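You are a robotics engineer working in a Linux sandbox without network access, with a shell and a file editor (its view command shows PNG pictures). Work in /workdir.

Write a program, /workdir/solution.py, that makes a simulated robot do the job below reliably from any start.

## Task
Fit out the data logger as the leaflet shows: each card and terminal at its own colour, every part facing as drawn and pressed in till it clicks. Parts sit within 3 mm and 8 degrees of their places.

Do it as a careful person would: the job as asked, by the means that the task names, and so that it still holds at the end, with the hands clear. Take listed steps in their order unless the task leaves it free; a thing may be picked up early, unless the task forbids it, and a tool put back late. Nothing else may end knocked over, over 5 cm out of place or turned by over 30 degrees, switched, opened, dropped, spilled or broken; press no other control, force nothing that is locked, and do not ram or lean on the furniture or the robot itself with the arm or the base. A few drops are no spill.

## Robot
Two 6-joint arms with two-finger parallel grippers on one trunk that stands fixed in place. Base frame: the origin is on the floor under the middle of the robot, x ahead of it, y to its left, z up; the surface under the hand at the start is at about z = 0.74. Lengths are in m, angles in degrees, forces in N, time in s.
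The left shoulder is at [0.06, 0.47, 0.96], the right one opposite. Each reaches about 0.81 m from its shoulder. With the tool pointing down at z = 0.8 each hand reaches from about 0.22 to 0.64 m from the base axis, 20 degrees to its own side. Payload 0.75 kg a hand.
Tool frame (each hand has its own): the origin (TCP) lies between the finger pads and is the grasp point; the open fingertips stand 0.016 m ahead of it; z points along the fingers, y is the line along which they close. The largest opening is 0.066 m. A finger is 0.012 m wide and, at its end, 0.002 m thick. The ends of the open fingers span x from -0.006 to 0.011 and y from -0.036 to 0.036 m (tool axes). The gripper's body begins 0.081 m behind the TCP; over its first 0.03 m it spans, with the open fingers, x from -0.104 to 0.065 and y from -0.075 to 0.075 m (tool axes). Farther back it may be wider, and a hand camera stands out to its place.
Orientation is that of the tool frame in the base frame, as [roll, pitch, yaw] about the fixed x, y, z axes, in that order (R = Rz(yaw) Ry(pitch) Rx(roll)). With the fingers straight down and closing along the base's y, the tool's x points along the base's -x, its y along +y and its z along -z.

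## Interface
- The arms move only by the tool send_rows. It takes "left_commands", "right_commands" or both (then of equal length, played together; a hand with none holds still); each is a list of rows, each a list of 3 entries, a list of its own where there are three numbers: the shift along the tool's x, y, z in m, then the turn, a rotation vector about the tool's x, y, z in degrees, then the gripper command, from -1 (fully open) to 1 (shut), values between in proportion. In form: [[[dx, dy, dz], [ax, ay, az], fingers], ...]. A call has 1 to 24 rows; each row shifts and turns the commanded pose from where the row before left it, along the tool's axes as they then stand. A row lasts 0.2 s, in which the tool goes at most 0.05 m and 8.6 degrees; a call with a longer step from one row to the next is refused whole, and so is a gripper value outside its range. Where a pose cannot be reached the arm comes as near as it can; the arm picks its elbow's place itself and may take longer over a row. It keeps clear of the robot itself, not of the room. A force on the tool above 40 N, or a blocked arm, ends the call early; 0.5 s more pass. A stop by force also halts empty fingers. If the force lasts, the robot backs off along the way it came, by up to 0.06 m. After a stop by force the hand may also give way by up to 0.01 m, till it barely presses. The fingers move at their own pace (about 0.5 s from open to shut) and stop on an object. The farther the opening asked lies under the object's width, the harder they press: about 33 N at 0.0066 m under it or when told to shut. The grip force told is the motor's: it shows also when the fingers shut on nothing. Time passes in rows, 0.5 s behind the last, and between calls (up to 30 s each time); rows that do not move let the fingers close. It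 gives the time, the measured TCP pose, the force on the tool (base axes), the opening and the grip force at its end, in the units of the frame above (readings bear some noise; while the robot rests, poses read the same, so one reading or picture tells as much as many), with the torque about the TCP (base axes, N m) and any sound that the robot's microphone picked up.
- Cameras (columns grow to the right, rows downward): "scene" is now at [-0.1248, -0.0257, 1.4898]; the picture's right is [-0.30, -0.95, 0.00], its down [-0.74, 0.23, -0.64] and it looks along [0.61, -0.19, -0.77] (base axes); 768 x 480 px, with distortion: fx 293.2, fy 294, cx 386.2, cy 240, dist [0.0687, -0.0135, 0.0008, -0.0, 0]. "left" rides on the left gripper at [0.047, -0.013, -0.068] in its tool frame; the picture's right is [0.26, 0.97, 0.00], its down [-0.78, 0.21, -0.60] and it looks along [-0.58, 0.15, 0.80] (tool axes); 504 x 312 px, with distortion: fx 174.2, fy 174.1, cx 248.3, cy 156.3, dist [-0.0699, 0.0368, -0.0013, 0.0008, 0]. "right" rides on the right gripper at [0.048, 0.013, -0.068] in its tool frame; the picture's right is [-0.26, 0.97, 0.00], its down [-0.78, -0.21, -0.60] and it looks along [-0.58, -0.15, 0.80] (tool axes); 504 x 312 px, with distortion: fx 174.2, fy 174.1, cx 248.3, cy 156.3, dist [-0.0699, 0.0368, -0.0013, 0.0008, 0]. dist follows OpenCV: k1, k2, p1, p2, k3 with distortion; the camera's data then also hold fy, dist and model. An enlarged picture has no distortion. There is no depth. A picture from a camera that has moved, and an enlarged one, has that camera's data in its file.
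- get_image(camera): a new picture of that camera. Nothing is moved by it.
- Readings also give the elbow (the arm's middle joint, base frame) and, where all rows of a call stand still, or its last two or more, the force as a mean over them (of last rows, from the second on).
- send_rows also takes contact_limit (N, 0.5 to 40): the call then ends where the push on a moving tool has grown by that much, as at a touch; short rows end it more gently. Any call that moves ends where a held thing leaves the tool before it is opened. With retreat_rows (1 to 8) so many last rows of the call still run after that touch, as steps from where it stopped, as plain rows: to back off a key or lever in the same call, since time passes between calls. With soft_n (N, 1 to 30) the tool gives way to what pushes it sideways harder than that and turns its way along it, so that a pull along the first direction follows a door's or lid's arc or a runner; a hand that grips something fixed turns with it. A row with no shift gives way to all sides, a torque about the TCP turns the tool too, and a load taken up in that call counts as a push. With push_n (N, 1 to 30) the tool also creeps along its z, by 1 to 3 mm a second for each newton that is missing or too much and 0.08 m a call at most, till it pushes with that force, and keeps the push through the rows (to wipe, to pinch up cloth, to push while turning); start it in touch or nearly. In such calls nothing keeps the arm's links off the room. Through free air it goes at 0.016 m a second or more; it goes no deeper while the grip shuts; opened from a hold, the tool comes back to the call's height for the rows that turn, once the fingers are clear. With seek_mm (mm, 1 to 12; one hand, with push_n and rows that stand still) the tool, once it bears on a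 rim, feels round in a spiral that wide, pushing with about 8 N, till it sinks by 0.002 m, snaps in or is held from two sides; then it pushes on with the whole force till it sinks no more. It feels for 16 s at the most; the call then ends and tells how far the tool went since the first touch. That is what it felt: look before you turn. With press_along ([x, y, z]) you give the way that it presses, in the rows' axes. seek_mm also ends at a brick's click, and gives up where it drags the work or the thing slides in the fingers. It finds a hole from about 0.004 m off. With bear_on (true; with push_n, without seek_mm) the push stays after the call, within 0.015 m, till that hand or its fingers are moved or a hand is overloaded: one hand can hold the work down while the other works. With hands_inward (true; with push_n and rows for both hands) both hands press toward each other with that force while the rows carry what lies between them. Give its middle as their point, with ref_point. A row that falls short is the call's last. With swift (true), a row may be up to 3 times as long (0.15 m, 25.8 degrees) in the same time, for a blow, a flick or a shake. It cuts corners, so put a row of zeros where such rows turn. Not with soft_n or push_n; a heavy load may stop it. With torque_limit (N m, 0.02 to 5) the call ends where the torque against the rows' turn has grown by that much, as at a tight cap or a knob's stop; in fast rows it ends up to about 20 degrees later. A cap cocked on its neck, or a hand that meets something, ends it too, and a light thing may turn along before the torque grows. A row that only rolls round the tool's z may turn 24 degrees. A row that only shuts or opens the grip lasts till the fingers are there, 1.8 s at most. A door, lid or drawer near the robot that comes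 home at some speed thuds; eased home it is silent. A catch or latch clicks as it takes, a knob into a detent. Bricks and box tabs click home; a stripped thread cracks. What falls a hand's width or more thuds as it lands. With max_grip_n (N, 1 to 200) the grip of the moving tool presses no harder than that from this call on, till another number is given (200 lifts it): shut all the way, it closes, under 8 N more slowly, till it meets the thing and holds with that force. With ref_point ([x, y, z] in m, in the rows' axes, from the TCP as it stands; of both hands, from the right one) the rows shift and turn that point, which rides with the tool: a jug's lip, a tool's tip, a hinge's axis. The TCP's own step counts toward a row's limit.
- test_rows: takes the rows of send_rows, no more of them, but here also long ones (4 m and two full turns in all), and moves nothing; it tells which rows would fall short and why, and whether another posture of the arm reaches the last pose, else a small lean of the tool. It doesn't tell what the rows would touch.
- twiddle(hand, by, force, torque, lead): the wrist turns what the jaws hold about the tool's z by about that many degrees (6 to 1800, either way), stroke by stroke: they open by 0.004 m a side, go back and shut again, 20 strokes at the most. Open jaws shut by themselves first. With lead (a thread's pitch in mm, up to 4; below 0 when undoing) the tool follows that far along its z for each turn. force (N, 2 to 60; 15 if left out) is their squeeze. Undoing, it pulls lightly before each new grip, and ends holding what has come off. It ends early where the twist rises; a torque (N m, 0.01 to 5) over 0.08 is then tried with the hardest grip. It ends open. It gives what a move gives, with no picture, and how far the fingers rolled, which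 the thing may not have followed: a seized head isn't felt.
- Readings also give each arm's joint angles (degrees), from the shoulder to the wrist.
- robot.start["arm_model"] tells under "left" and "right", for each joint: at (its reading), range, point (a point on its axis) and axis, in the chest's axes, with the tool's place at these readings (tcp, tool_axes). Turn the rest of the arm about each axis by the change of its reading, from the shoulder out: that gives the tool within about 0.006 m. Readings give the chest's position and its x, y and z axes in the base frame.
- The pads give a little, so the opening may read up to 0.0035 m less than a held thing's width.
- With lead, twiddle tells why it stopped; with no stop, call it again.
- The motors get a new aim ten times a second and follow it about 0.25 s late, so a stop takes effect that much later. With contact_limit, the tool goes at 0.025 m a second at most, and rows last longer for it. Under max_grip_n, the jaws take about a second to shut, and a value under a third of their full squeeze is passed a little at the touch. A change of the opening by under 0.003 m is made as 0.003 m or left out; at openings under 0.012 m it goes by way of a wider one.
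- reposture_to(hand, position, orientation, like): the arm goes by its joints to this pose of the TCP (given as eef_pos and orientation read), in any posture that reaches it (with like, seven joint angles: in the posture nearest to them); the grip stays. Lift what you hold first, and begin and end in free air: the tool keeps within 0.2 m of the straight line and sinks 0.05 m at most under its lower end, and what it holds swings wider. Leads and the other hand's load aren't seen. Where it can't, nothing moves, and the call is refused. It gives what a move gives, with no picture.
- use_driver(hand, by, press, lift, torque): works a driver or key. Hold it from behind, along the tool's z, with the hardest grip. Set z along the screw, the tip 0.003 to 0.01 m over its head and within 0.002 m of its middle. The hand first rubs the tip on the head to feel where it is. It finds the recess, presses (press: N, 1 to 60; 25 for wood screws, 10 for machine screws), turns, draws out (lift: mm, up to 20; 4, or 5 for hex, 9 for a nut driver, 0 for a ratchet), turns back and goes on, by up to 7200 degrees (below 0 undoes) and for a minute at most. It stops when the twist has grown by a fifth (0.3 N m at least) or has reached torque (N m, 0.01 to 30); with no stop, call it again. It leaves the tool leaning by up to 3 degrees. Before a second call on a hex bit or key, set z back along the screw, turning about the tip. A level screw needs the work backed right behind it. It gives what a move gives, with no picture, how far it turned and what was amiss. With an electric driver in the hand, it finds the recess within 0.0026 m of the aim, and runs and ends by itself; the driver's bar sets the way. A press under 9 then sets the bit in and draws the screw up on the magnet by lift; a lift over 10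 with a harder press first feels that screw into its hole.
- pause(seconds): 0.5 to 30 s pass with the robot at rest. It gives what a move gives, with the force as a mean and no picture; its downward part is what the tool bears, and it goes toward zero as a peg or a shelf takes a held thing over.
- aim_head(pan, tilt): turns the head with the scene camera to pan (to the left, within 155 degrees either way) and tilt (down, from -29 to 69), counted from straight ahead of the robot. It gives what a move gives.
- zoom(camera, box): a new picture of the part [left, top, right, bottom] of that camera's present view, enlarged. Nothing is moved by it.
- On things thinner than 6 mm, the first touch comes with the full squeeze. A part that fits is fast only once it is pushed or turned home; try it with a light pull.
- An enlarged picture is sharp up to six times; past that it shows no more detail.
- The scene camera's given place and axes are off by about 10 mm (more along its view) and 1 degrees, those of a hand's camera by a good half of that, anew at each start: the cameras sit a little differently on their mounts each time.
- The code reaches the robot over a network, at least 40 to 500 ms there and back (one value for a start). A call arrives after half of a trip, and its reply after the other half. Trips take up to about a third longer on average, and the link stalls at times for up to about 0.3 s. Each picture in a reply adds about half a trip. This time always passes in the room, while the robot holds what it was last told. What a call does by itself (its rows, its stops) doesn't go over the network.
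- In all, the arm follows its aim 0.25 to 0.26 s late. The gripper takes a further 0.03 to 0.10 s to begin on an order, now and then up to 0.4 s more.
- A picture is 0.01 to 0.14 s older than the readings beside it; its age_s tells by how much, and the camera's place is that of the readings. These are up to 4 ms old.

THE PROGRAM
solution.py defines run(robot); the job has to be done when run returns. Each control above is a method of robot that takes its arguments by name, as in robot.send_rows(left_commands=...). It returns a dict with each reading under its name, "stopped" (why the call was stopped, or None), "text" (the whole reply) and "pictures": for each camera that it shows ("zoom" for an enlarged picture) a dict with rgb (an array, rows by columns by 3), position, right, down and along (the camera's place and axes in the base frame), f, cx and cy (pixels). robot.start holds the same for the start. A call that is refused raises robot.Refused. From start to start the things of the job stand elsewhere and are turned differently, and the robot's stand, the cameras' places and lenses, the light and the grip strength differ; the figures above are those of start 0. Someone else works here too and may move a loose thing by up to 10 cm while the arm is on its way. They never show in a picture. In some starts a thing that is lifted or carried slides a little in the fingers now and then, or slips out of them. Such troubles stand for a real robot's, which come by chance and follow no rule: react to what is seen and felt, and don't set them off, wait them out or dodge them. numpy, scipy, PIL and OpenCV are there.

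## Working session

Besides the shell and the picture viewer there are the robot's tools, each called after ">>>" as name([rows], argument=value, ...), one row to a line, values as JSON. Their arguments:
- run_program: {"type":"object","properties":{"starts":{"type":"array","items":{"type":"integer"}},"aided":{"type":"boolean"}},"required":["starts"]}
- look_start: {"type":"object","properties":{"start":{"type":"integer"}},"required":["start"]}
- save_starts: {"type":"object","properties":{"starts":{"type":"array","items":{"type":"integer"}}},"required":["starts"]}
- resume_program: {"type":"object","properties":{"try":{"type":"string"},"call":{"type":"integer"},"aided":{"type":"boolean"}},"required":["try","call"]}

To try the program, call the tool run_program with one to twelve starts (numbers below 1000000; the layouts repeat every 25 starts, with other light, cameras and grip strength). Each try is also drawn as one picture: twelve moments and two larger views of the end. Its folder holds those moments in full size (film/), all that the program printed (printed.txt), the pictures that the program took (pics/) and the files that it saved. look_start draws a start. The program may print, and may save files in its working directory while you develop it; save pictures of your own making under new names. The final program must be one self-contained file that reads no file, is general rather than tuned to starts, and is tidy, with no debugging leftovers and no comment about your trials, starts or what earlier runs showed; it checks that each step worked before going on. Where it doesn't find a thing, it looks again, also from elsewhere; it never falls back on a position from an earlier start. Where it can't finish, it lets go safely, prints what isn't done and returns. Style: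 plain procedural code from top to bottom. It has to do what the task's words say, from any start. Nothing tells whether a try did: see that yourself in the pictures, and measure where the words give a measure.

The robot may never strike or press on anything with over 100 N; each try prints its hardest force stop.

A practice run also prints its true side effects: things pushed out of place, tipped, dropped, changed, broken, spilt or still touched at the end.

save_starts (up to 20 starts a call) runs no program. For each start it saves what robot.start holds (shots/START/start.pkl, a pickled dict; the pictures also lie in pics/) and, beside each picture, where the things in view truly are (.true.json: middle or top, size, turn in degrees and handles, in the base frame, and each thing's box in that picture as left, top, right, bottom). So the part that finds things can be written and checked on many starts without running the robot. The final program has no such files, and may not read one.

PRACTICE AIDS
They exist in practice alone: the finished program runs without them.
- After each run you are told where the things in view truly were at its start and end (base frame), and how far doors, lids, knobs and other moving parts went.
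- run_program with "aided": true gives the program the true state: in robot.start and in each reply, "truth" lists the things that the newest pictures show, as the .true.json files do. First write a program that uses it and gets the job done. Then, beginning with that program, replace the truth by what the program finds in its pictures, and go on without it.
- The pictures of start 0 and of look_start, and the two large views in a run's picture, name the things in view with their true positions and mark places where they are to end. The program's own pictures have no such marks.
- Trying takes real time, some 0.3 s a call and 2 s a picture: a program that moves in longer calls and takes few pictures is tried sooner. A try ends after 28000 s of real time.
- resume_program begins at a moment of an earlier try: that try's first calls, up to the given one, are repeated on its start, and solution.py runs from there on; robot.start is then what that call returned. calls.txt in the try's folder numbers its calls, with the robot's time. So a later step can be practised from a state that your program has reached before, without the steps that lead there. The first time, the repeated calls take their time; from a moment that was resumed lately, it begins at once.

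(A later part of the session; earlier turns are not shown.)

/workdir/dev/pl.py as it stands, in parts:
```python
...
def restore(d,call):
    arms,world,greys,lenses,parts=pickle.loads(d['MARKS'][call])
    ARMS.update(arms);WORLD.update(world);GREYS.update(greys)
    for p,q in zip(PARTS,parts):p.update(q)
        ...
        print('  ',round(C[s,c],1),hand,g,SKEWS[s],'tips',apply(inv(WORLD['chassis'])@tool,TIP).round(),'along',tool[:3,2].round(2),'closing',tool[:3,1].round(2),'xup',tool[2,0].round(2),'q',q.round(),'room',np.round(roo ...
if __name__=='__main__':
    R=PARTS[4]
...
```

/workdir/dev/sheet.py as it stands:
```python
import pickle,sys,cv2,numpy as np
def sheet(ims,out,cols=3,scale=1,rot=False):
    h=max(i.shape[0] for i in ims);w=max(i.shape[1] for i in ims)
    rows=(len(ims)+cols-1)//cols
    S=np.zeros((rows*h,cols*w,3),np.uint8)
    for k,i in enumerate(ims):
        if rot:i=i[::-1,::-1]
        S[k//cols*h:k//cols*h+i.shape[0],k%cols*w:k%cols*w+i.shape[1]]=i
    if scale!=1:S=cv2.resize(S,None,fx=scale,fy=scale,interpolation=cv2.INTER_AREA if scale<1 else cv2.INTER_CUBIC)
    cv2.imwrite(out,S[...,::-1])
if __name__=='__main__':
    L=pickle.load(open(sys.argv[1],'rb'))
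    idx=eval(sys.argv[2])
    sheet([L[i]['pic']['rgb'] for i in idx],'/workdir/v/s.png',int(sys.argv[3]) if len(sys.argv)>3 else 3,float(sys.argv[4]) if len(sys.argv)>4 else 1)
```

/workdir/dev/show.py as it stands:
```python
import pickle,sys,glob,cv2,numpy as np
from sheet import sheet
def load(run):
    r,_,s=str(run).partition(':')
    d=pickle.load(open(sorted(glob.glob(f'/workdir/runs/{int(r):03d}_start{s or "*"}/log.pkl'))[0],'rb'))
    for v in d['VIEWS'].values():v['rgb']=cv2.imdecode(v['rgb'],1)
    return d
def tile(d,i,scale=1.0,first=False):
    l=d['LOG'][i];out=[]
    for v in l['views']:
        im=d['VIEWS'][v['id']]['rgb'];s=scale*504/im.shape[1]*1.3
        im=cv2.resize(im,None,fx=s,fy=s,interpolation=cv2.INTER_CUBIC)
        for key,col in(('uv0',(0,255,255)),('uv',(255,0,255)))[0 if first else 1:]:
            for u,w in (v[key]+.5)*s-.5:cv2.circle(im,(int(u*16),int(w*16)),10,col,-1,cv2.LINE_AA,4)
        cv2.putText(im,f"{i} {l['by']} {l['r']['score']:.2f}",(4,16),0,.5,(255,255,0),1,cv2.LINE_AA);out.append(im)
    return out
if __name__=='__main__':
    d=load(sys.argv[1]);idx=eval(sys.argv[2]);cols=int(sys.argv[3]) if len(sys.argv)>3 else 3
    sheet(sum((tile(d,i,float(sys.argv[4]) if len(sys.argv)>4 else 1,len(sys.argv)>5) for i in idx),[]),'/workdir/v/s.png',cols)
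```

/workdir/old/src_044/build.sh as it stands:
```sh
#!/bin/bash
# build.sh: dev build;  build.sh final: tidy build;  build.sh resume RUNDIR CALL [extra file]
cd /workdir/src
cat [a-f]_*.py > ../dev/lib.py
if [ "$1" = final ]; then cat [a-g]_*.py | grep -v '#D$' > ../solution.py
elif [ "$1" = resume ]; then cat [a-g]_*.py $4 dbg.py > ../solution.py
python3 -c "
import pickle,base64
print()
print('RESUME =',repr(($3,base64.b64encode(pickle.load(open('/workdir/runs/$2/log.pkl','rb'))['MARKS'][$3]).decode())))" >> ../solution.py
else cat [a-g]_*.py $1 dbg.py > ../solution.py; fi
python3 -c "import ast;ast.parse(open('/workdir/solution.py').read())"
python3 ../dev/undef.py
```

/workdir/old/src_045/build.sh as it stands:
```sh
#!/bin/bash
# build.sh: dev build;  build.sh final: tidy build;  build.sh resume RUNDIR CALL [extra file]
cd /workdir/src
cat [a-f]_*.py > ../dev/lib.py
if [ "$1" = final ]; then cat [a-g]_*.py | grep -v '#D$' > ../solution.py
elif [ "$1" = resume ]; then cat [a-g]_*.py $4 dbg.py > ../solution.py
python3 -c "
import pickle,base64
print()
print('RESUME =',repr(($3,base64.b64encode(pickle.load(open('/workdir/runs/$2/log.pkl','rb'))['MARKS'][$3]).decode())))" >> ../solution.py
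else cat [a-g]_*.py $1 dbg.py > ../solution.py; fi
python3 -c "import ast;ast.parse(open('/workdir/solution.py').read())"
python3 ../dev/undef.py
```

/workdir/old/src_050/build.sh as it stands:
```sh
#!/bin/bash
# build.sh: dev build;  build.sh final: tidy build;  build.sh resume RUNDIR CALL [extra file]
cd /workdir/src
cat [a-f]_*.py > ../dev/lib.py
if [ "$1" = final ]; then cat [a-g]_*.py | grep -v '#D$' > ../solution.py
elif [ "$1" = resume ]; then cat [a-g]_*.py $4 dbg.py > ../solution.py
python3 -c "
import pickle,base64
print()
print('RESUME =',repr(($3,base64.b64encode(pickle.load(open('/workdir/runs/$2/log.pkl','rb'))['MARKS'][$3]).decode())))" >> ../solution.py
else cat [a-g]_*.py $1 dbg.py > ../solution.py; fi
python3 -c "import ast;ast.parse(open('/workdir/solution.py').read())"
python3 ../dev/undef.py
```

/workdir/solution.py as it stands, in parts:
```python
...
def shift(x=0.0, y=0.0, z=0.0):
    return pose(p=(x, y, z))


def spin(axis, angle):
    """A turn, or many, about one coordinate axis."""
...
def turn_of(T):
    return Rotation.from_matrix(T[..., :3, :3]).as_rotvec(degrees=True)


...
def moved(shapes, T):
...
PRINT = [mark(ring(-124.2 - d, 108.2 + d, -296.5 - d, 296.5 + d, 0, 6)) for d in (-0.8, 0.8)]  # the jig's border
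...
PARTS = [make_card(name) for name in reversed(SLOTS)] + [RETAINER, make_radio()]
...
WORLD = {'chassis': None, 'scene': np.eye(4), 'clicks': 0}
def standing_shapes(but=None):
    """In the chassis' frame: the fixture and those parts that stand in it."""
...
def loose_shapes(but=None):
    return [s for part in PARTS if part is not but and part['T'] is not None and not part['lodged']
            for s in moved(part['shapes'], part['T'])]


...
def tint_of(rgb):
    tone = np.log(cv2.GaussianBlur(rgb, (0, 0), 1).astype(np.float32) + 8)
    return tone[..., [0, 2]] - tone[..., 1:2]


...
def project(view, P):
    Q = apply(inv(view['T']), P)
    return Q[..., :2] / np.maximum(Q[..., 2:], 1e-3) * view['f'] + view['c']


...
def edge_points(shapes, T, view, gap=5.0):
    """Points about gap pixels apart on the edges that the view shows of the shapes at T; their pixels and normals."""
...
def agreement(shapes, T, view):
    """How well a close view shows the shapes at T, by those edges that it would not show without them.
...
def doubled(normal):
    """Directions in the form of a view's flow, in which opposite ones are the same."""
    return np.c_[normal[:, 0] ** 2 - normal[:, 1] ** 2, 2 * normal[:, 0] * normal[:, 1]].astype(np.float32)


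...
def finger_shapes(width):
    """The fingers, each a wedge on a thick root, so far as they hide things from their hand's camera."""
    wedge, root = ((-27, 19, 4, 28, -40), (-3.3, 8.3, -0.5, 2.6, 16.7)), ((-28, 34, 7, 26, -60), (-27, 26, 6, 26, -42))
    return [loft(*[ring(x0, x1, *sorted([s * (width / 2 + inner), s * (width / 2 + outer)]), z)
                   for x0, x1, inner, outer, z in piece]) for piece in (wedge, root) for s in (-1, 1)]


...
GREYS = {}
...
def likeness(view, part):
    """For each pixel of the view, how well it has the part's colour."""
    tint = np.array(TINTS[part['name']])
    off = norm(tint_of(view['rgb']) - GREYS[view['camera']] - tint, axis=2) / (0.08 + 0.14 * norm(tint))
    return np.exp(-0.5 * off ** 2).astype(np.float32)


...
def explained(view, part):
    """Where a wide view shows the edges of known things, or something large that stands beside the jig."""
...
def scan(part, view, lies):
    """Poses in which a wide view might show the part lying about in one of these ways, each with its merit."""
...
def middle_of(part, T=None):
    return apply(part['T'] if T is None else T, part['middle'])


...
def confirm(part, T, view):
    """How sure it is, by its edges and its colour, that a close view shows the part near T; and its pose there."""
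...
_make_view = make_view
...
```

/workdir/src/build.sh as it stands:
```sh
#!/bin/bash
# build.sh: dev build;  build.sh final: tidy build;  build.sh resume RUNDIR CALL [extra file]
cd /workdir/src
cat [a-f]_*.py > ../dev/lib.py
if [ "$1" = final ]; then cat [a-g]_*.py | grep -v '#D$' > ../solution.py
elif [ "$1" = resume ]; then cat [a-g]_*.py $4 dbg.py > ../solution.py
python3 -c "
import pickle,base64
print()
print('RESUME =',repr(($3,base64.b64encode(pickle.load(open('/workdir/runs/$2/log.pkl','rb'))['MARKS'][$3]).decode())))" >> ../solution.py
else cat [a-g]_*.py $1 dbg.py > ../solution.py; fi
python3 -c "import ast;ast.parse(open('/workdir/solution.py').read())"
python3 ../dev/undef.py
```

```bash
cd /workdir; grep -vE "^    (sink|feel|slide|swing)|scores|bearings|chassis alone" runs/051_start62/printed.txt | cut -c1-170 | sed -n '14,100p'
```

```text
  touched left [ 0.3  0.1 -1.3] [ 0.35 -0.35 -0.87]
  slid -0.7 of -5.7 effort 32.1 [ 3.1 -1.9 30.2] [ 0.8 -0. ]
  glid 30 [-0.5  1.  28.8] [-0.   0.   0.2] 53.0
  travel left [ -2. -22. 117.   4.  86.  -2.] lift [0. 0. 0. 0.] short 0.0
-- call 778 cpu 4
  found card retainer 0.8 [597.7  28.7 835.6] [ 0. -1.  0.] True inf
  turn 7.1 left [ 0.01 -0.86 -0.5 ] [ 0.   -0.74 -0.67] [340.    94.8  810.97] [340. 150. 745.] [ 0.  0. -1.]
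  hidden [0.  0.  0.5] [False False False]
  travel left [20. 55. 53. 69. 63. 81.] lift [0. 0. 0. 0.] short 0.0
 [10]  seen [-1.7  2.3 -0.6 -0.1 -0.2 -0.6] [0.83] 0.8
  at grip [0.7 0.  0.2] [-0.   0.3 -0.5]
  gripped 13.3 of 14
  slid 10.9 of 10.2 effort 2.0 [ 8.3 -2.9 -4.1] [ 0.6 -0.2]
  glid 15 [ 1.5  0.3 15.5] [-0.  -0.5  0.1] 53.0
 [11]  held [ 0.  -0.3  0.4  0.4 -0.3 -0.4] 0.6
 [12] [13]  held [ 0.6 -0.6  0.4  0.8  2.4 -1.1] 0.81
  travel left [  35.   11.  123.   81.   39. -117.] lift [ 0.  0. -5.  0.] short 0.0
 [15]  held [ 0.  -0.   0.  -0.  -0.1  0. ] 0.69
 [16]  held [-0.1  0.   0.2 -0.1 -0.3 -0. ] 0.69
  misfit [ 1.8 30.6] [ 0.2 -0.3 -1.1]
  down [ 0.2 -3. ] [-2.1  2.8  6.3]
    arc [7.8 2.9] [ 0.5 -7.8  2.9] [-0.2 -0.2 -0.1] [ 2.2 -2.7  1.7] [-0.2 -0.8  0.2 -0.1  0.  -0.4]
    arc [8.  2.4] [ 2.4 -7.6  2.4] [ 0.1 -0.2  0.1] [0.7 0.6 5.7] [ 0.  -0.2  0.3 -0.2 -0.  -0.2]
    arc [7.2 2.2] [ 1.9 -7.   2.2] [0.5 0.1 0.3] [-0.4  3.   6.2] [ 0.1  0.1  0.2 -0.2  0.1 -0.3]
    arc [5.7 0.7] [ 2.5 -5.1  0.7] [0.8 0.3 0.4] [0.4 2.8 6.6] [ 0.5  0.2  0.1 -0.2  0.1 -0.3]
    arc [ 6.1 -2.2] [-0.4 -6.1 -2.2] [ 1.1  0.4 -0.5] [-0.4  1.2  4.1] [ 0.5 -0.2  0.1 -0.2  0.   0.4]
    arc [8.5 0.3] [-2.7 -8.   0.3] [ 1.2  0.8 -0.7] [ 0.9 -1.1  2. ] [-0.  -0.1  0.3  0.3  0.1 -0.4]
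    arc [7.6 0.3] [-2.5 -7.2  0.3] [ 1.3  1.  -0.6] [ 1.1 -0.6  1.8] [-0.2 -0.1  0.2  0.4  0.1 -0.6]
    arc [ 5.5 -0.9] [-1.1 -5.4 -0.9] [ 1.4  1.  -0.7] [ 0.6 -0.8  3.3] [-0.2 -0.4  0.5  0.8  0.  -0.8]
    arc [4.7 0.9] [-1.4 -4.5  0.9] [ 1.4  0.7 -0.5] [ 0.9 -1.   1.7] [-0.4 -0.1  0.2  0.4  0.4 -0.4]
    arc [ 2.8 -0. ] [-1.4 -2.4 -0. ] [ 1.3  0.9 -0.6] [-0.3 -0.7  3.3] [-0.3 -0.1  0.2  0.9  0.3 -0.6]
    arc [2.1 0.3] [-0.7 -2.   0.3] [ 0.8  0.6 -0. ] [-0.5 -0.3  2.1] [-0.2 -0.2  0.   0.1 -0.1  0.1]
    arc [1.3 1.8] [-0.5 -1.2  1.8] [1.  0.  0.3] [-0.2 -0.4  1.1] [-0.3  0.  -0.   0.4  0.1 -0. ]
  glid 35 [ 4.1 -0.8 37.6] [-0.3 -0.9  0.2] 135.0
  travel left [ -2. -24. 119.   4.  84.  -3.] lift [0. 0. 0. 0.] short 0.0
-- call 841 cpu 9
  found card retainer 0.73 [342.  141.5 745.8] [   2. -179.    1.] False inf
  drag? cost 0.0
  plan card retainer 6.9 1.3 (0, 0) home
    left tips [ 0. 40.  5.] closing [ 1. -0. -0.] along [ 0.   -0.67 -0.74] [-0.   -0.67 -0.74] x up 0.67
  hidden [0.  0.  0.5] [False False False]
  travel left [ 27.  22. 131.  91.  36.  41.] lift [0. 0. 0. 0.] short 0.0
 [20]  seen [ 1.2  2.6 -4.2  1.2  1.9 -0.5] [0.9] 0.87
  at grip [-0.1 -0.1  0.4] [ 0.1  0.  -0.2]
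  gripped 13.0 of 14
  glid 30 [ 3.3 -0.8 32.4] [ 0.1 -0.6  0. ] 129.0
 [21]  held [ 0.1 -0.1  0.4 -0.2 -0.3 -0.1] 0.71
 [22]  held [-0.1 -0.2  0.9  0.  -0.4  0. ] 0.89
  travel left [ 25.  58.  37.  45.  68. 104.] lift [-5.  0. -5.  0.] short 0.0
 [24]  held [ 0.1 -0.   0.  -0.   0.1 -0.1] 0.75
 [25] [26]  held [ 0.5 -0.1 -0.3 -0.8  1.8 -1.1] 0.81
  misfit [ 0.7 38.8] [-2.   0.8  0.3]
 [28]  held [ 0.   0.  -0.1 -0.   0.1 -0. ] 0.87
 [29]  held [ 0.2 -0.  -0.3 -0.   0.5 -0.1] 0.88
  misfit [ 0.9 15.3] [-0.3  0.5  0.2]
 [31]  held [ 0.1  0.  -0.  -0.1  0.2  0.1] 0.89
 [32]  held [ 0.3 -0.  -0.2 -0.1  1.1  0. ] 0.91
  misfit [0.7 4.1] [ 0.3 -0.2 -0.2]
  sunk to [0.3 1.5] [-6.5  3.7  5.5]
  heard snap
  slid -1.3 of -9.5 effort 4.2 [-6.4  4.1  8.7] [-0.1  0.5]
  glid 35 [ 0.3  0.7 33.1] [0.  0.  0.3] 37.0
  travel left [ -2. -23. 119.   4.  84.  -2.] lift [0. 0. 0. 0.] short 0.0
                                                                                                                                                                          
cpu 13 pictures 23 calls 891 not done ['radio module', 'two way terminal', 'three way terminal', 'four way terminal']
```

```bash
cd /workdir; sed -n '399,522p' runs/050_start145/printed.txt | grep -vE "^    (sink|feel|slide|swing)" | cut -c1-190; cd dev; python3 - <<'E'
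from show import *
d=load('50:145')
ims=[]
for k,v in d['VIEWS'].items():
    if v['call']>=366: print(k,v['camera'],v['call'],v['rgb'].shape[:2],round(v['f']),end=' | ')
E
```

```text
== card retainer
-- call 366 cpu 86
 [195] [196]  scores card retainer [0.65]
  found card retainer 0.65 [ 644.1 -155.   752.4] [-174.  -14.   34.] False inf
  drag? cost inf
  drag 4.5 [ 623. -106.  762.] [49.  8.  0.] [ 0.61  0.61 -0.5 ]
  travel right [  28.   52.   78.  121.   16. -131.] lift [0. 0. 0. 0.] short 0.0
 [198]  seen [-1.5 -3.4  1.8 -0.2  0.4  0.6] [0.72] 0.68
    tow 20.0 [17.7  7.1 -1.1] [-7.3 -3.6  4.2]
    tow 30.0 [28.6  6.8 -1.4] [-3.5 -2.7  4.3]
    tow 40.0 [38.6  9.5 -2.2] [-5.6 -2.9  4.6]
    tow 50.0 [48.  10.  -2.6] [-5.9 -2.7  5.4]
  glid 30 [ 0.4 -0.  31.1] [-0.2 -0.3  0.1] 60.0
  travel right [ -2. -18. 114.   1.  83.  -4.] lift [0. 0. 0. 0.] short 0.0
-- call 395 cpu 89
 [199] [200]  scores card retainer [0.3]
  scores card retainer [0.15 0.07 0.13 0.08 0.07 0.08 0.04 0.11 0.1  0.08 0.05 0.4  0.14 0.04]
  found card retainer 0.45 [489.9 199.3 756.4] [  1. -10.   0.] False inf
  drag? cost 0.0
  plan card retainer 10.4 0.0 (0, 0) [330.  60. 740.]
    left tips [0. 0. 5.] closing [-1.  0.  0.] along [ 0.17  0.02 -0.99] [ 0.  0. -1.] x up -0.02
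  hidden [0.  0.  0.5] [False False False]
  travel left [ 35.  37.  84. -11.  51. 132.] lift [0. 0. 0. 0.] short 0.0
 [234]  bearings left [ 0.1  0.5  0.8  0.1  0.2 -0.2] 0.56 prior [3.8 3.7 4.1 0.9 0.9 1. ]
 [235]  seen [ 3.3  0.7 -0.4 -0.1  0.  -1.1] [0.49] 0.31
  at grip [-0.3  0.4 -0.9] [ 0.2  0.3 -0.2]
  width 0.0
  glid 40 [ 0.4 -1.  42.9] [-0.1 -0.1 -0. ] 83.0
  travel left [ -1. -19. 116.  -3.  82.   1.] lift [0. 0. 0. 0.] short 0.0
-- call 427 cpu 124
 [236] [237]  scores card retainer [0.41]
  scores card retainer [0.16 0.13 0.14 0.1  0.12 0.04 0.07 0.09 0.09 0.14 0.14 0.09 0.1  0.22]
  found card retainer 0.41 [489.8 199.7 756.8] [  1. -10.   0.] False inf
  drag? cost 0.0
  plan card retainer 10.5 0.0 (0, 0) [330.  60. 740.]
    left tips [0. 0. 5.] closing [ 1.  0. -0.] along [ 0.17 -0.09 -0.98] [ 0.    0.1  -0.99] x up -0.09
  hidden [0.  0.  0.5] [False False False]
  travel left [ 33.  35.  87.  -4.  46. -55.] lift [0. 0. 0. 0.] short 0.0
 [267]  bearings left [ 0.5 -2.3  0.2 -0.4 -0.3 -0.1] 0.51 prior [3.6 3.3 3.9 0.8 0.9 0.9]
 [268]  seen [ 0.5 -0.8 -0.7 -0.3  0.8 -0.6] [0.38] 0.24
  travel left [ -1. -19. 116.  -3.  82.   1.] lift [0. 0. 0. 0.] short 0.0
-- call 443 cpu 161
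 [269] [270]  scores card retainer [0.39]
  scores card retainer [0.16 0.08 0.11 0.07 0.06 0.17 0.09 0.05 0.2  0.09 0.09 0.16 0.08 0.04]
  travel right [36. 34. 59.  1. 86.  4.] lift [0. 0. 0. 0.] short 0.0
 [300]  bearings right [ 3.2 -1.6 -1.2  0.2 -0.   0.2] 0.6 prior [3.6 4.  3.6 1.4 1.  1.3]
 [301]  scores card retainer [0.   0.   0.   0.   0.11 0.03 0.   0.   0.   0.   0.   0.   0.   0.  ]
  travel right [ -2. -18. 114.   1.  82.  -4.] lift [0. 0. 0. 0.] short 0.0
  travel left [36. 34. 60. -3. 85.  8.] lift [0. 0. 0. 0.] short 0.0
 [329]  bearings left [-0.7 -0.6 -0.1  0.3 -0.  -0.2] 0.5 prior [3.3 3.3 3.8 0.8 0.9 0.8]
 [330]  scores card retainer [0.   0.   0.   0.   0.   0.   0.   0.   0.   0.   0.   0.   0.01 0.  ]
  travel left [ -1. -19. 116.  -3.  82.   1.] lift [0. 0. 0. 0.] short 0.0
  travel right [49. 29. 68.  1. 82.  2.] lift [0. 0. 0. 0.] short 0.0
 [358]  bearings right [-1.4  0.2  1.3 -0.2  0.1 -0.1] 0.55 prior [3.1 3.  3.2 0.8 0.7 0.7]
 [359]  scores card retainer [0.   0.   0.   0.   0.   0.   0.   0.   0.17 0.   0.28 0.24 0.2  0.  ]
  travel right [ -2. -18. 114.   1.  83.  -4.] lift [0. 0. 0. 0.] short 0.0
  travel right [ 26.  -2. 111.   1.  69.  -6.] lift [0. 0. 0. 0.] short 0.0
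  scores card retainer [0.   0.   0.   0.   0.   0.   0.31 0.   0.   0.   0.22 0.   0.22 0.  ]
  travel right [ -2. -18. 114.   1.  83.  -4.] lift [0. 0. 0. 0.] short 0.0
  travel left [ 26.  -2. 113.  -3.  68.  -3.] lift [0. 0. 0. 0.] short 0.0
 [419]  bearings left [ 0.2 -1.4  0.4 -0.2 -0.1  0.3] 0.48 prior [3.3 2.8 3.3 0.7 0.8 0.7]
 [420]  scores card retainer [0.   0.   0.   0.   0.   0.   0.02 0.   0.   0.09 0.   0.   0.34 0.  ]
  found card retainer 0.52 [759.6 206.7 760. ] [ 76.  50. -74.] False inf
  travel left [ -1. -19. 116.  -3.  82.   1.] lift [0. 0. 0. 0.] short 0.0
  drag? cost inf
  plan card retainer inf inf (0, 0) home
== card retainer
-- call 527 cpu 286
 [452] [453]  scores card retainer [0.22]
  scores card retainer [0.16 0.08 0.11 0.16 0.11 0.07 0.13 0.06 0.05 0.08 0.09 0.34 0.19 0.22]
  travel right [36. 35. 58.  1. 86.  4.] lift [0. 0. 0. 0.] short 0.0
 [487]  bearings right [ 1.6 -1.4 -0.8  0.3  0.1  0.1] 0.6 prior [3.1 3.4 3.6 0.7 0.8 0.7]
 [488]  scores card retainer [0.   0.   0.   0.03 0.   0.   0.07 0.   0.   0.   0.   0.   0.   0.  ]
  travel right [ -3. -17. 113.   1.  83.  -5.] lift [0. 0. 0. 0.] short 0.0
  travel left [36. 34. 60. -3. 85.  8.] lift [0. 0. 0. 0.] short 0.0
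 [516]  bearings left [ 0.1  1.2 -0.4  0.3  0.2 -0.2] 0.5 prior [3.1 3.3 3.9 0.8 0.8 0.7]
 [517]  scores card retainer [0. 0. 0. 0. 0. 0. 0. 0. 0. 0. 0. 0. 0. 0.]
  travel left [ -1. -19. 116.  -3.  82.   1.] lift [0. 0. 0. 0.] short 0.0
  travel right [49. 29. 68.  1. 82.  2.] lift [0. 0. 0. 0.] short 0.0
 [545]  bearings right [-1.7  0.3  1.  -0.1 -0.2 -0.1] 0.56 prior [3.1 3.  3.2 0.8 0.7 0.7]
  chassis alone [ 0.7  0.6  0.3 -0.2  0.1 -0. ]
 [546]  scores card retainer [0.   0.   0.   0.   0.   0.   0.   0.   0.   0.27 0.27 0.27 0.2  0.17]
  travel right [ -2. -17. 113.   1.  83.  -4.] lift [0. 0. 0. 0.] short 0.0
  travel right [ 25.  -2. 111.   1.  69.  -6.] lift [0. 0. 0. 0.] short 0.0
  scores card retainer [0.   0.   0.09 0.   0.   0.   0.   0.   0.   0.   0.   0.   0.   0.18]
  travel right [ -2. -17. 113.   1.  83.  -4.] lift [0. 0. 0. 0.] short 0.0
  travel left [ 26.  -2. 113.  -3.  68.  -3.] lift [0. 0. 0. 0.] short 0.0
 [602]  bearings left [-0.2 -1.  -0.2 -0.2 -0.3  0.2] 0.49 prior [3.4 2.9 3.4 0.7 0.8 0.7]
 [603]  scores card retainer [0.   0.   0.   0.   0.   0.   0.   0.   0.03 0.   0.08 0.24 0.   0.01]
  travel left [ -1. -19. 116.  -3.  82.   1.] lift [0. 0. 0. 0.] short 0.0
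  travel left [65. 31. 64. -3. 83. -8.] lift [0. 0. 0. 0.] short 0.0
 [631]  bearings left [-1.4 -0.8 -1.   0.5  0.  -0.2] 0.63 prior [3.8 3.6 3.9 0.9 0.8 0.8]
 [632]  scores card retainer [0.1  0.   0.19 0.17 0.19 0.1  0.08 0.22 0.08 0.   0.1  0.04 0.   0.  ]
  travel left [ -1. -19. 116.  -3.  82.   1.] lift [0. 0. 0. 0.] short 0.0
  travel right [68. 33. 61.  1. 85.  6.] lift [0. 0. 0. 0.] short 0.0
 [660]  bearings right [-1.7 -1.  -1.9  0.1 -0.4 -0.1] 0.66 prior [3.8 3.4 3.7 0.8 0.8 0.8]
 [661]  scores card retainer [0.08 0.1  0.15 0.07 0.05 0.06 0.07 0.04 0.03 0.04 0.34 0.19 0.15 0.  ]
  travel right [ -3. -17. 113.   0.  83.  -4.] lift [0. 0. 0. 0.] short 0.0
Not done: card retainer, radio module, two way terminal, three way terminal, four way terminal
66 scene 367 (480, 768) 1166 | 67 scene 368 (480, 768) 1748 | 68 right 372 (313, 504) 272 | 69 right 373 (313, 504) 203 | 70 scene 396 (480, 768) 1166 | 71 scene 397 (480, 768) 1747 | 72 scene 398 (480, 768) 906 | 73 scene 399 (480, 768) 913 | 74 scene 400 (480, 768) 1748 | 75 scene 401 (480, 768) 1746 | 76 scene 402 (480, 768) 1746 | 77 scene 403 (480, 768) 1750 | 78 scene 404 (480, 768) 1746 | 79 left 408 (313, 504) 270 | 80 left 409 (313, 504) 204 | 81 scene 428 (480, 768) 1166 | 82 scene 429 (480, 768) 1746 | 83 scene 430 (480, 768) 906 | 84 scene 431 (480, 768) 913 | 85 scene 432 (480, 768) 1746 | 86 scene 433 (480, 768) 1745 | 87 scene 434 (480, 768) 1750 | 88 scene 435 (480, 768) 1750 | 89 scene 436 (480, 768) 1744 | 90 left 440 (313, 504) 269 | 91 left 441 (313, 504) 204 | 92 scene 444 (480, 768) 1166 | 93 scene 445 (480, 768) 1746 | 94 scene 446 (480, 768) 906 | 95 scene 447 (480, 768) 913 | 96 scene 448 (480, 768) 1746 | 97 scene 449 (480, 768) 1746 | 98 scene 450 (480, 768) 1750 | 99 scene 451 (480, 768)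 1750 | 100 scene 452 (480, 768) 1745 | 101 right 456 (313, 504) 270 | 102 right 457 (313, 504) 286 | 103 right 458 (313, 504) 471 | 104 right 459 (313, 504) 517 | 105 right 460 (313, 504) 444 | 106 right 461 (313, 504) 353 | 107 right 462 (313, 504) 584 | 108 right 463 (313, 504) 537 | 109 right 464 (313, 504) 544 | 110 right 465 (313, 504) 522 | 111 right 466 (313, 504) 432 | 112 left 472 (313, 504) 269 | 113 left 473 (313, 504) 286 | 114 left 474 (313, 504) 453 | 115 left 475 (313, 504) 543 | 116 left 476 (313, 504) 450 | 117 left 477 (313, 504) 590 | 118 left 478 (313, 504) 469 | 119 left 479 (313, 504) 602 | 120 left 480 (313, 504) 461 | 121 left 481 (313, 504) 477 | 122 right 487 (313, 504) 270 | 123 right 488 (313, 504) 286 | 124 right 489 (313, 504) 543 | 125 right 490 (313, 504) 558 | 126 right 491 (313, 504) 588 | 127 right 492 (313, 504) 558 | 128 right 493 (313, 504) 507 | 129 right 494 (313, 504) 311 | 130 right 495 (313, 504) 296 | 131 right 496 (313, 504) 592 | 132 right 501 (313, 504) 270 | 133 right 502 (313, 504) 286 | 134 right 503 (313, 504) 492 | 135 right 504 (313, 504) 592 | 136 right 505 (313, 504) 604 | 137 right 506 (313, 504) 510 | 138 right 507 (313, 504) 666 | 139 right 508 (313, 504) 592 | 140 right 509 (313, 504) 568 | 141 right 510 (313, 504) 541 | 142 right 511 (313, 504) 665 | 143 right 512 (313, 504) 602 | 144 left 516 (313, 504) 269 | 145 left 517 (313, 504) 287 | 146 left 518 (313, 504) 478 | 147 left 519 (313, 504) 461 | 148 left 520 (313, 504) 482 | 149 left 521 (313, 504) 438 | 150 left 522 (313, 504) 485 | 151 left 523 (313, 504) 434 | 152 left 524 (313, 504) 459 | 153 left 525 (313, 504) 668 | 154 left 526 (313, 504) 476 | 155 scene 528 (480, 768) 1166 | 156 scene 529 (480, 768) 1752 | 157 scene 530 (480, 768) 906 | 158 scene 531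 (480, 768) 913 | 159 scene 532 (480, 768) 1750 | 160 scene 533 (480, 768) 1746 | 161 scene 534 (480, 768) 1746 | 162 scene 535 (480, 768) 1745 | 163 scene 536 (480, 768) 1746 | 164 scene 537 (480, 768) 1745 | 165 right 541 (313, 504) 270 | 166 right 542 (313, 504) 286 | 167 right 543 (313, 504) 467 | 168 right 544 (313, 504) 527 | 169 right 545 (313, 504) 351 | 170 right 546 (313, 504) 444 | 171 right 547 (313, 504) 584 | 172 right 548 (313, 504) 545 | 173 right 549 (313, 504) 498 | 174 right 550 (313, 504) 537 | 175 left 556 (313, 504) 269 | 176 left 557 (313, 504) 286 | 177 left 558 (313, 504) 446 | 178 left 559 (313, 504) 456 | 179 left 560 (313, 504) 442 | 180 left 561 (313, 504) 552 | 181 left 562 (313, 504) 590 | 182 left 563 (313, 504) 614 | 183 left 564 (313, 504) 461 | 184 left 565 (313, 504) 473 | 185 right 571 (313, 504) 270 | 186 right 572 (313, 504) 286 | 187 right 573 (313, 504) 545 | 188 right 574 (313, 504) 592 | 189 right 575 (313, 504) 566 | 190 right 576 (313, 504) 565 | 191 right 577 (313, 504) 512 | 192 right 578 (313, 504) 320 | 193 right 579 (313, 504) 299 | 194 right 584 (313, 504) 270 | 195 right 585 (313, 504) 286 | 196 right 586 (313, 504) 596 | 197 right 587 (313, 504) 492 | 198 right 588 (313, 504) 542 | 199 right 589 (313, 504) 612 | 200 right 590 (313, 504) 577 | 201 right 591 (313, 504) 601 | 202 right 592 (313, 504) 588 | 203 right 593 (313, 504) 541 | 204 right 594 (313, 504) 555 | 205 right 595 (313, 504) 666 | 206 left 599 (313, 504) 269 | 207 left 600 (313, 504) 287 | 208 left 601 (313, 504) 461 | 209 left 602 (313, 504) 474 | 210 left 603 (313, 504) 482 | 211 left 604 (313, 504) 470 | 212 left 605 (313, 504) 458 | 213 left 606 (313, 504) 485 | 214 left 607 (313, 504) 476 | 215 left 608 (313, 504) 669 | 216 left 613 (313, 504) 269 |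 217 left 614 (313, 504) 286 | 218 left 615 (313, 504) 284 | 219 left 616 (313, 504) 669 | 220 left 617 (313, 504) 259 | 221 left 618 (313, 504) 284 | 222 left 619 (313, 504) 657 | 223 left 620 (313, 504) 671 | 224 left 621 (313, 504) 668 | 225 right 627 (313, 504) 270 | 226 right 628 (313, 504) 286 | 227 right 629 (313, 504) 329 | 228 right 630 (313, 504) 334 | 229 right 631 (313, 504) 352 | 230 right 632 (313, 504) 638 | 231 right 633 (313, 504) 338 | 232 right 634 (313, 504) 662 | 233 right 635 (313, 504) 479 | 
```

```bash
cd /workdir/dev; python3 - <<'E'
from show import *
d=load('50:145')
ims=[]
for k in (67,71,72,102,69,105):
    im=d['VIEWS'][k]['rgb'];im=cv2.resize(im,(672,420),interpolation=cv2.INTER_AREA);cv2.putText(im,str(k),(4,16),0,.5,(255,255,0),1,cv2.LINE_AA);ims.append(im)
sheet(ims,'/workdir/v/s.png',2)
E
```

```text
(no output)
```

View /workdir/v/s.png

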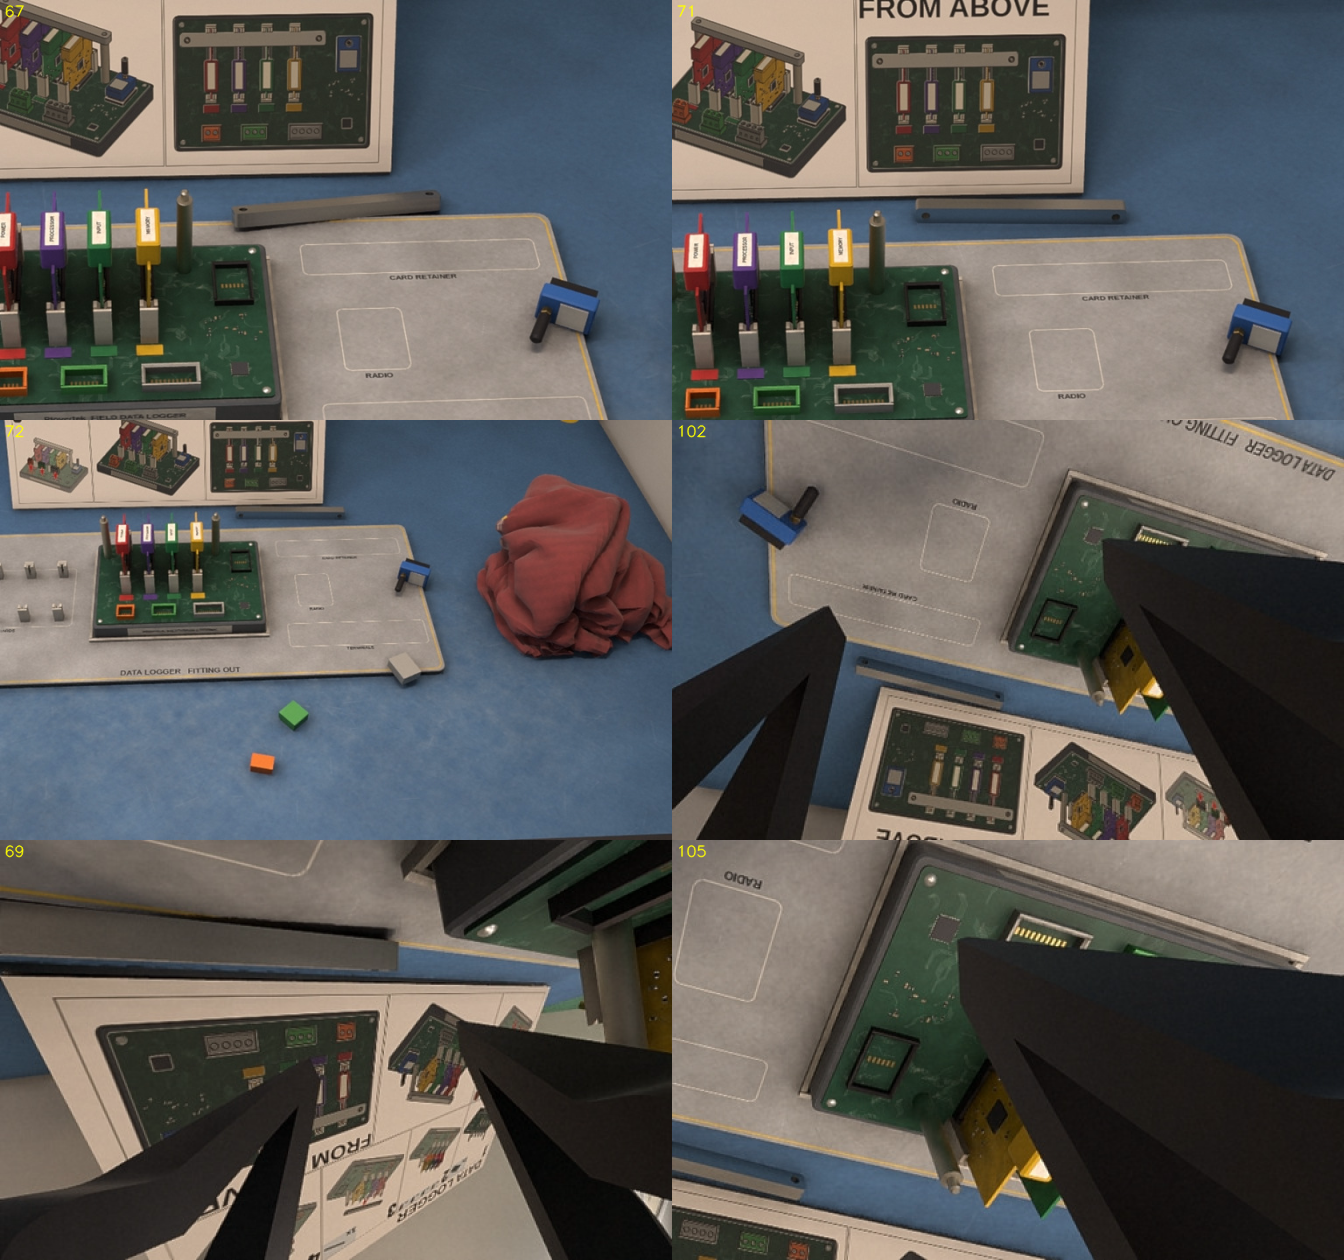

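```bash
cd /workdir/dev; cat > sb.py <<'E'
from pl import *
import solution as S
d=load('050:145');restore(d,395);R=PARTS[4]
def V(k):
    v=d['VIEWS'][k]
    cover=[]
    if v['camera']!='scene': cover=moved(finger_shapes(v['width']),v['T']@inv(v['mount']))
    return S._make_view(v['camera'],v,v['T'],cover)
def PV(k,part):
    view=V(k)
    others = moved(standing_shapes(part) + PRINT, WORLD['chassis']) + loose_shapes(part)
    _, uv, normal = edge_points(others, np.eye(4), view, 1.5)
    return dict(view, cover=view['cover'] + others[1:], known=cKDTree(np.c_[uv, 2 * doubled(normal)]))
if __name__=='__main__':
    true=shift(673,-148,740)@spin(2,-3)@R['rests'][1]
    print('guess',middle_of(R),turn_of(R['T']))
    v=PV(71,R);s,T=confirm(R,true,v);print(s,middle_of(R,T),turn_of(T),agreement(R['rough'],T,v))
    from sheet import sheet
    ims=[]
    turns=spin(2,np.arange(0,180,400/146));lies=np.concatenate([turns@r for r in R['rests']])
    for k in (72,102):
        w=V(k);f=sorted(scan(R,w,lies),key=first_of,reverse=True)
        print(k,[(round(float(m),2),middle_of(R,U).round()[:2].tolist()) for m,U in f[:6]])
        print([(i,round(float(m),2),middle_of(R,U).round().tolist(),round(U[2,2],1)) for i,(m,U) in enumerate(f) if norm(middle_of(R,U)-middle_of(R,T))<25][:4])
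        im=w['rgb'].copy();ex=explained(w,R);im[ex>0]=im[ex>0]//2+np.uint8([100,0,0])
        like=likeness(w,R)
        ims+=[im,cv2.cvtColor((like*255).astype(np.uint8),cv2.COLOR_GRAY2RGB)]
        uv=project(w,middle_of(R,T)+[0,0,7]).round().astype(int);print('tint',(tint_of(w['rgb'])-GREYS[w['camera']])[uv[1]-5:uv[1]+8,uv[0]].round(2).tolist())
    sheet(ims,'/workdir/v/s.png',2)
E
cd ../src; ./build.sh; cd ../dev; python3 sb.py 2>&1 | cut -c1-400
```

```text
unused globals ['make_card', 'make_terminal']
guess [ 664.14 -144.87  753.  ] [  0.     0.   -18.78]
Traceback (most recent call last):
  File "/workdir/dev/sb.py", line 17, in <module>
    v=PV(71,R);s,T=confirm(R,true,v);print(s,middle_of(R,T),turn_of(T),agreement(R['rough'],T,v))
                   ~~~~~~~^^^^^^^^^^
  File "/workdir/solution.py", line 1104, in confirm
    level = locate(part['rough'], T, [view], doubt([3, 3, 3, 0.7, 0.7, turn]), middle, 1500)['T']
            ~~~~~~^^^^^^^^^^^^^^^^^^^^^^^^^^^^^^^^^^^^^^^^^^^^^^^^^^^^^^^^^^^^^^^^^^^^^^^^^^
  File "/workdir/solution.py", line 1959, in locate
    views=[dict(id=v['id'], T=v['T'], uv0=edge_points(shapes, T, v, 4)[1].astype(np.float32), uv=edge_points(shapes, r['T'], v, 3)[1].astype(np.float32)) for v in views]))
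                   ~^^^^^^
KeyError: 'id'
```

View /workdir/v/s.png

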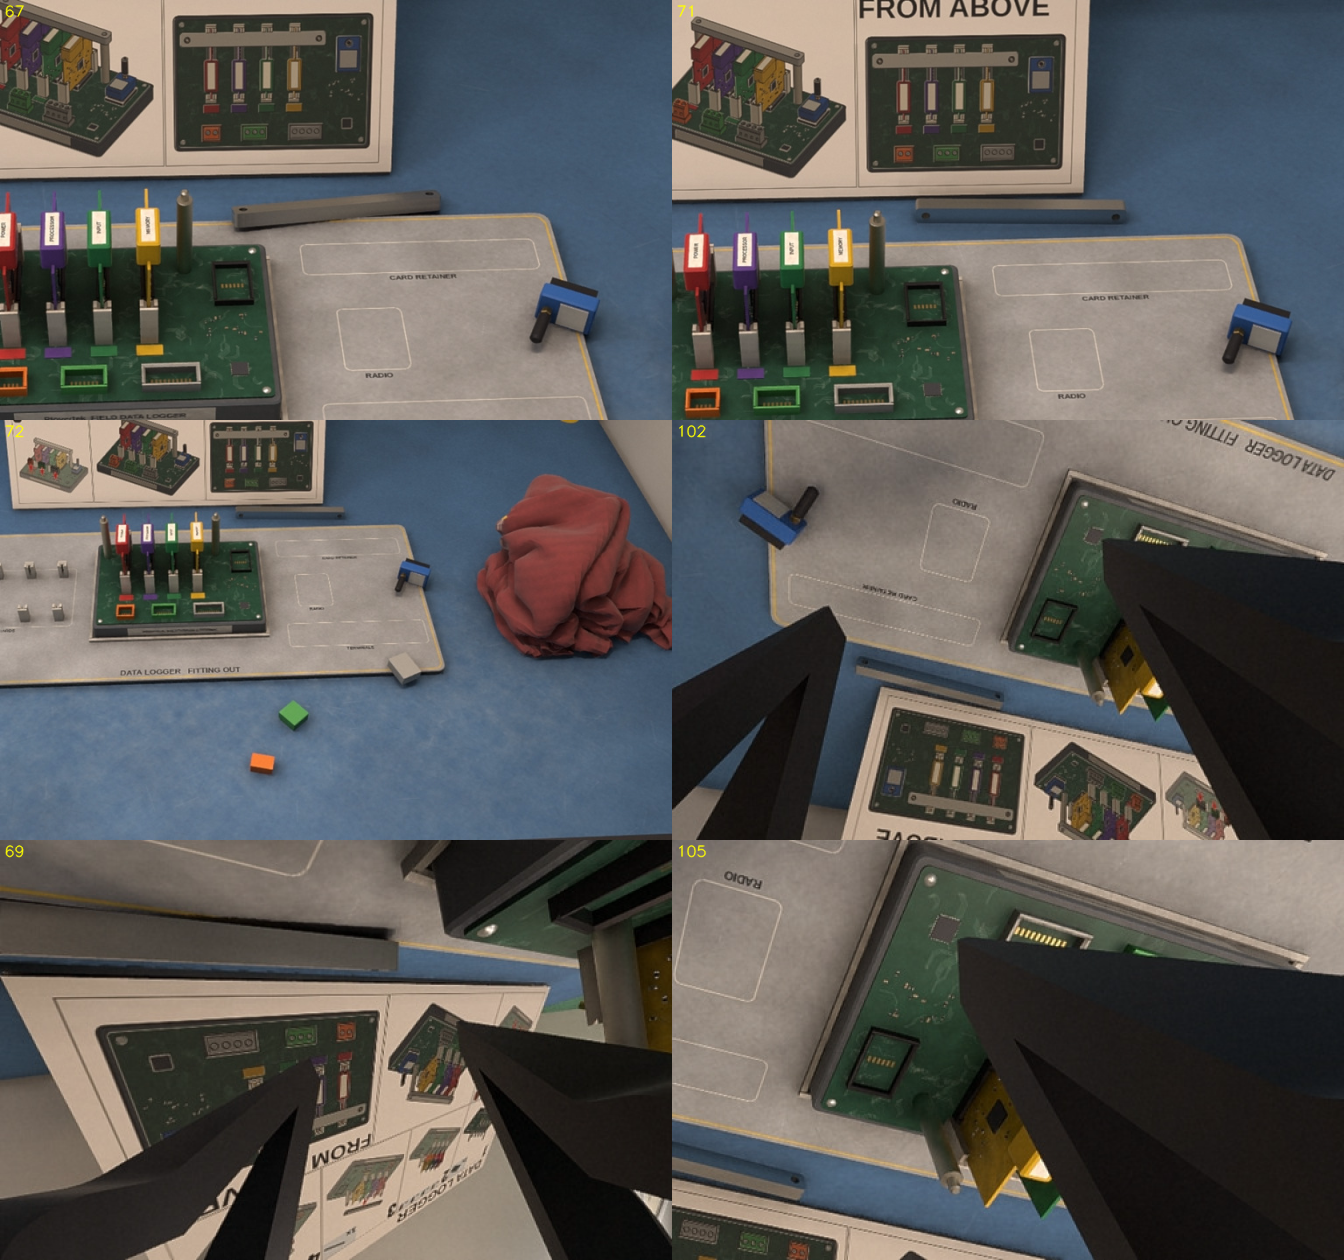

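```bash
cd /workdir/dev; sed -i 's/S._make_view/S.make_view/' sb.py; python3 sb.py 2>&1 | cut -c1-400
```

```text
guess [ 664.14 -144.87  753.  ] [  0.     0.   -18.78]
Traceback (most recent call last):
  File "/workdir/dev/sb.py", line 17, in <module>
    v=PV(71,R);s,T=confirm(R,true,v);print(s,middle_of(R,T),turn_of(T),agreement(R['rough'],T,v))
                   ~~~~~~~^^^^^^^^^^
  File "/workdir/solution.py", line 1104, in confirm
    level = locate(part['rough'], T, [view], doubt([3, 3, 3, 0.7, 0.7, turn]), middle, 1500)['T']
            ~~~~~~^^^^^^^^^^^^^^^^^^^^^^^^^^^^^^^^^^^^^^^^^^^^^^^^^^^^^^^^^^^^^^^^^^^^^^^^^^
  File "/workdir/solution.py", line 1960, in locate
    if f.f_code.co_name != 'confirm' or LOG[-2]['by'] != 'confirm': print(' [%d]' % (len(LOG) - 1), end='')
                                        ~~~^^^^
IndexError: list index out of range
```

```bash
cd /workdir/dev; sed -i "s/^def V(k):/S.locate=S._locate\ndef V(k):/" sb.py; python3 sb.py 2>&1 | cut -c1-400
```

```text
guess [ 664.14 -144.87  753.  ] [  0.     0.   -18.78]
0.6435289669163605 [ 669.54 -152.19  745.88] [ -2.4  -90.15  -2.5 ] 0.6435289669163605
72 [(0.21, [523.0, -119.0]), (0.21, [527.0, -119.0]), (0.2, [539.0, -119.0]), (0.2, [523.0, -121.0]), (0.19, [529.0, -121.0]), (0.19, [501.0, -119.0])]
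[(80, 0.13, [665.0, -146.0, 751.0], np.float64(0.0)), (98, 0.12, [665.0, -154.0, 751.0], np.float64(0.0)), (113, 0.12, [667.0, -162.0, 749.0], np.float64(1.0)), (221, 0.1, [667.0, -146.0, 749.0], np.float64(1.0))]
tint [[0.009999999776482582, 0.029999999329447746], [-0.009999999776482582, 0.029999999329447746], [-0.0, -0.0], [0.019999999552965164, -0.03999999910593033], [0.029999999329447746, -0.07000000029802322], [0.019999999552965164, -0.05999999865889549], [-0.019999999552965164, -0.009999999776482582], [-0.07999999821186066, 0.03999999910593033], [-0.14000000059604645, 0.10999999940395355], [-0.2099999
102 [(0.28, [552.0, 5.0]), (0.24, [538.0, -13.0]), (0.24, [550.0, 1.0]), (0.23, [538.0, -11.0]), (0.23, [586.0, 43.0]), (0.22, [586.0, 41.0])]
[(34, 0.18, [667.0, -160.0, 749.0], np.float64(1.0)), (50, 0.17, [665.0, -158.0, 751.0], np.float64(0.0)), (60, 0.16, [667.0, -162.0, 749.0], np.float64(1.0)), (103, 0.14, [667.0, -152.0, 749.0], np.float64(1.0))]
tint [[-0.20999999344348907, 0.15000000596046448], [-0.10000000149011612, 0.07000000029802322], [-0.029999999329447746, 0.009999999776482582], [0.009999999776482582, -0.03999999910593033], [0.019999999552965164, -0.05000000074505806], [0.019999999552965164, -0.05000000074505806], [-0.009999999776482582, -0.019999999552965164], [-0.03999999910593033, 0.0], [-0.09000000357627869, 0.05999999865889549
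```

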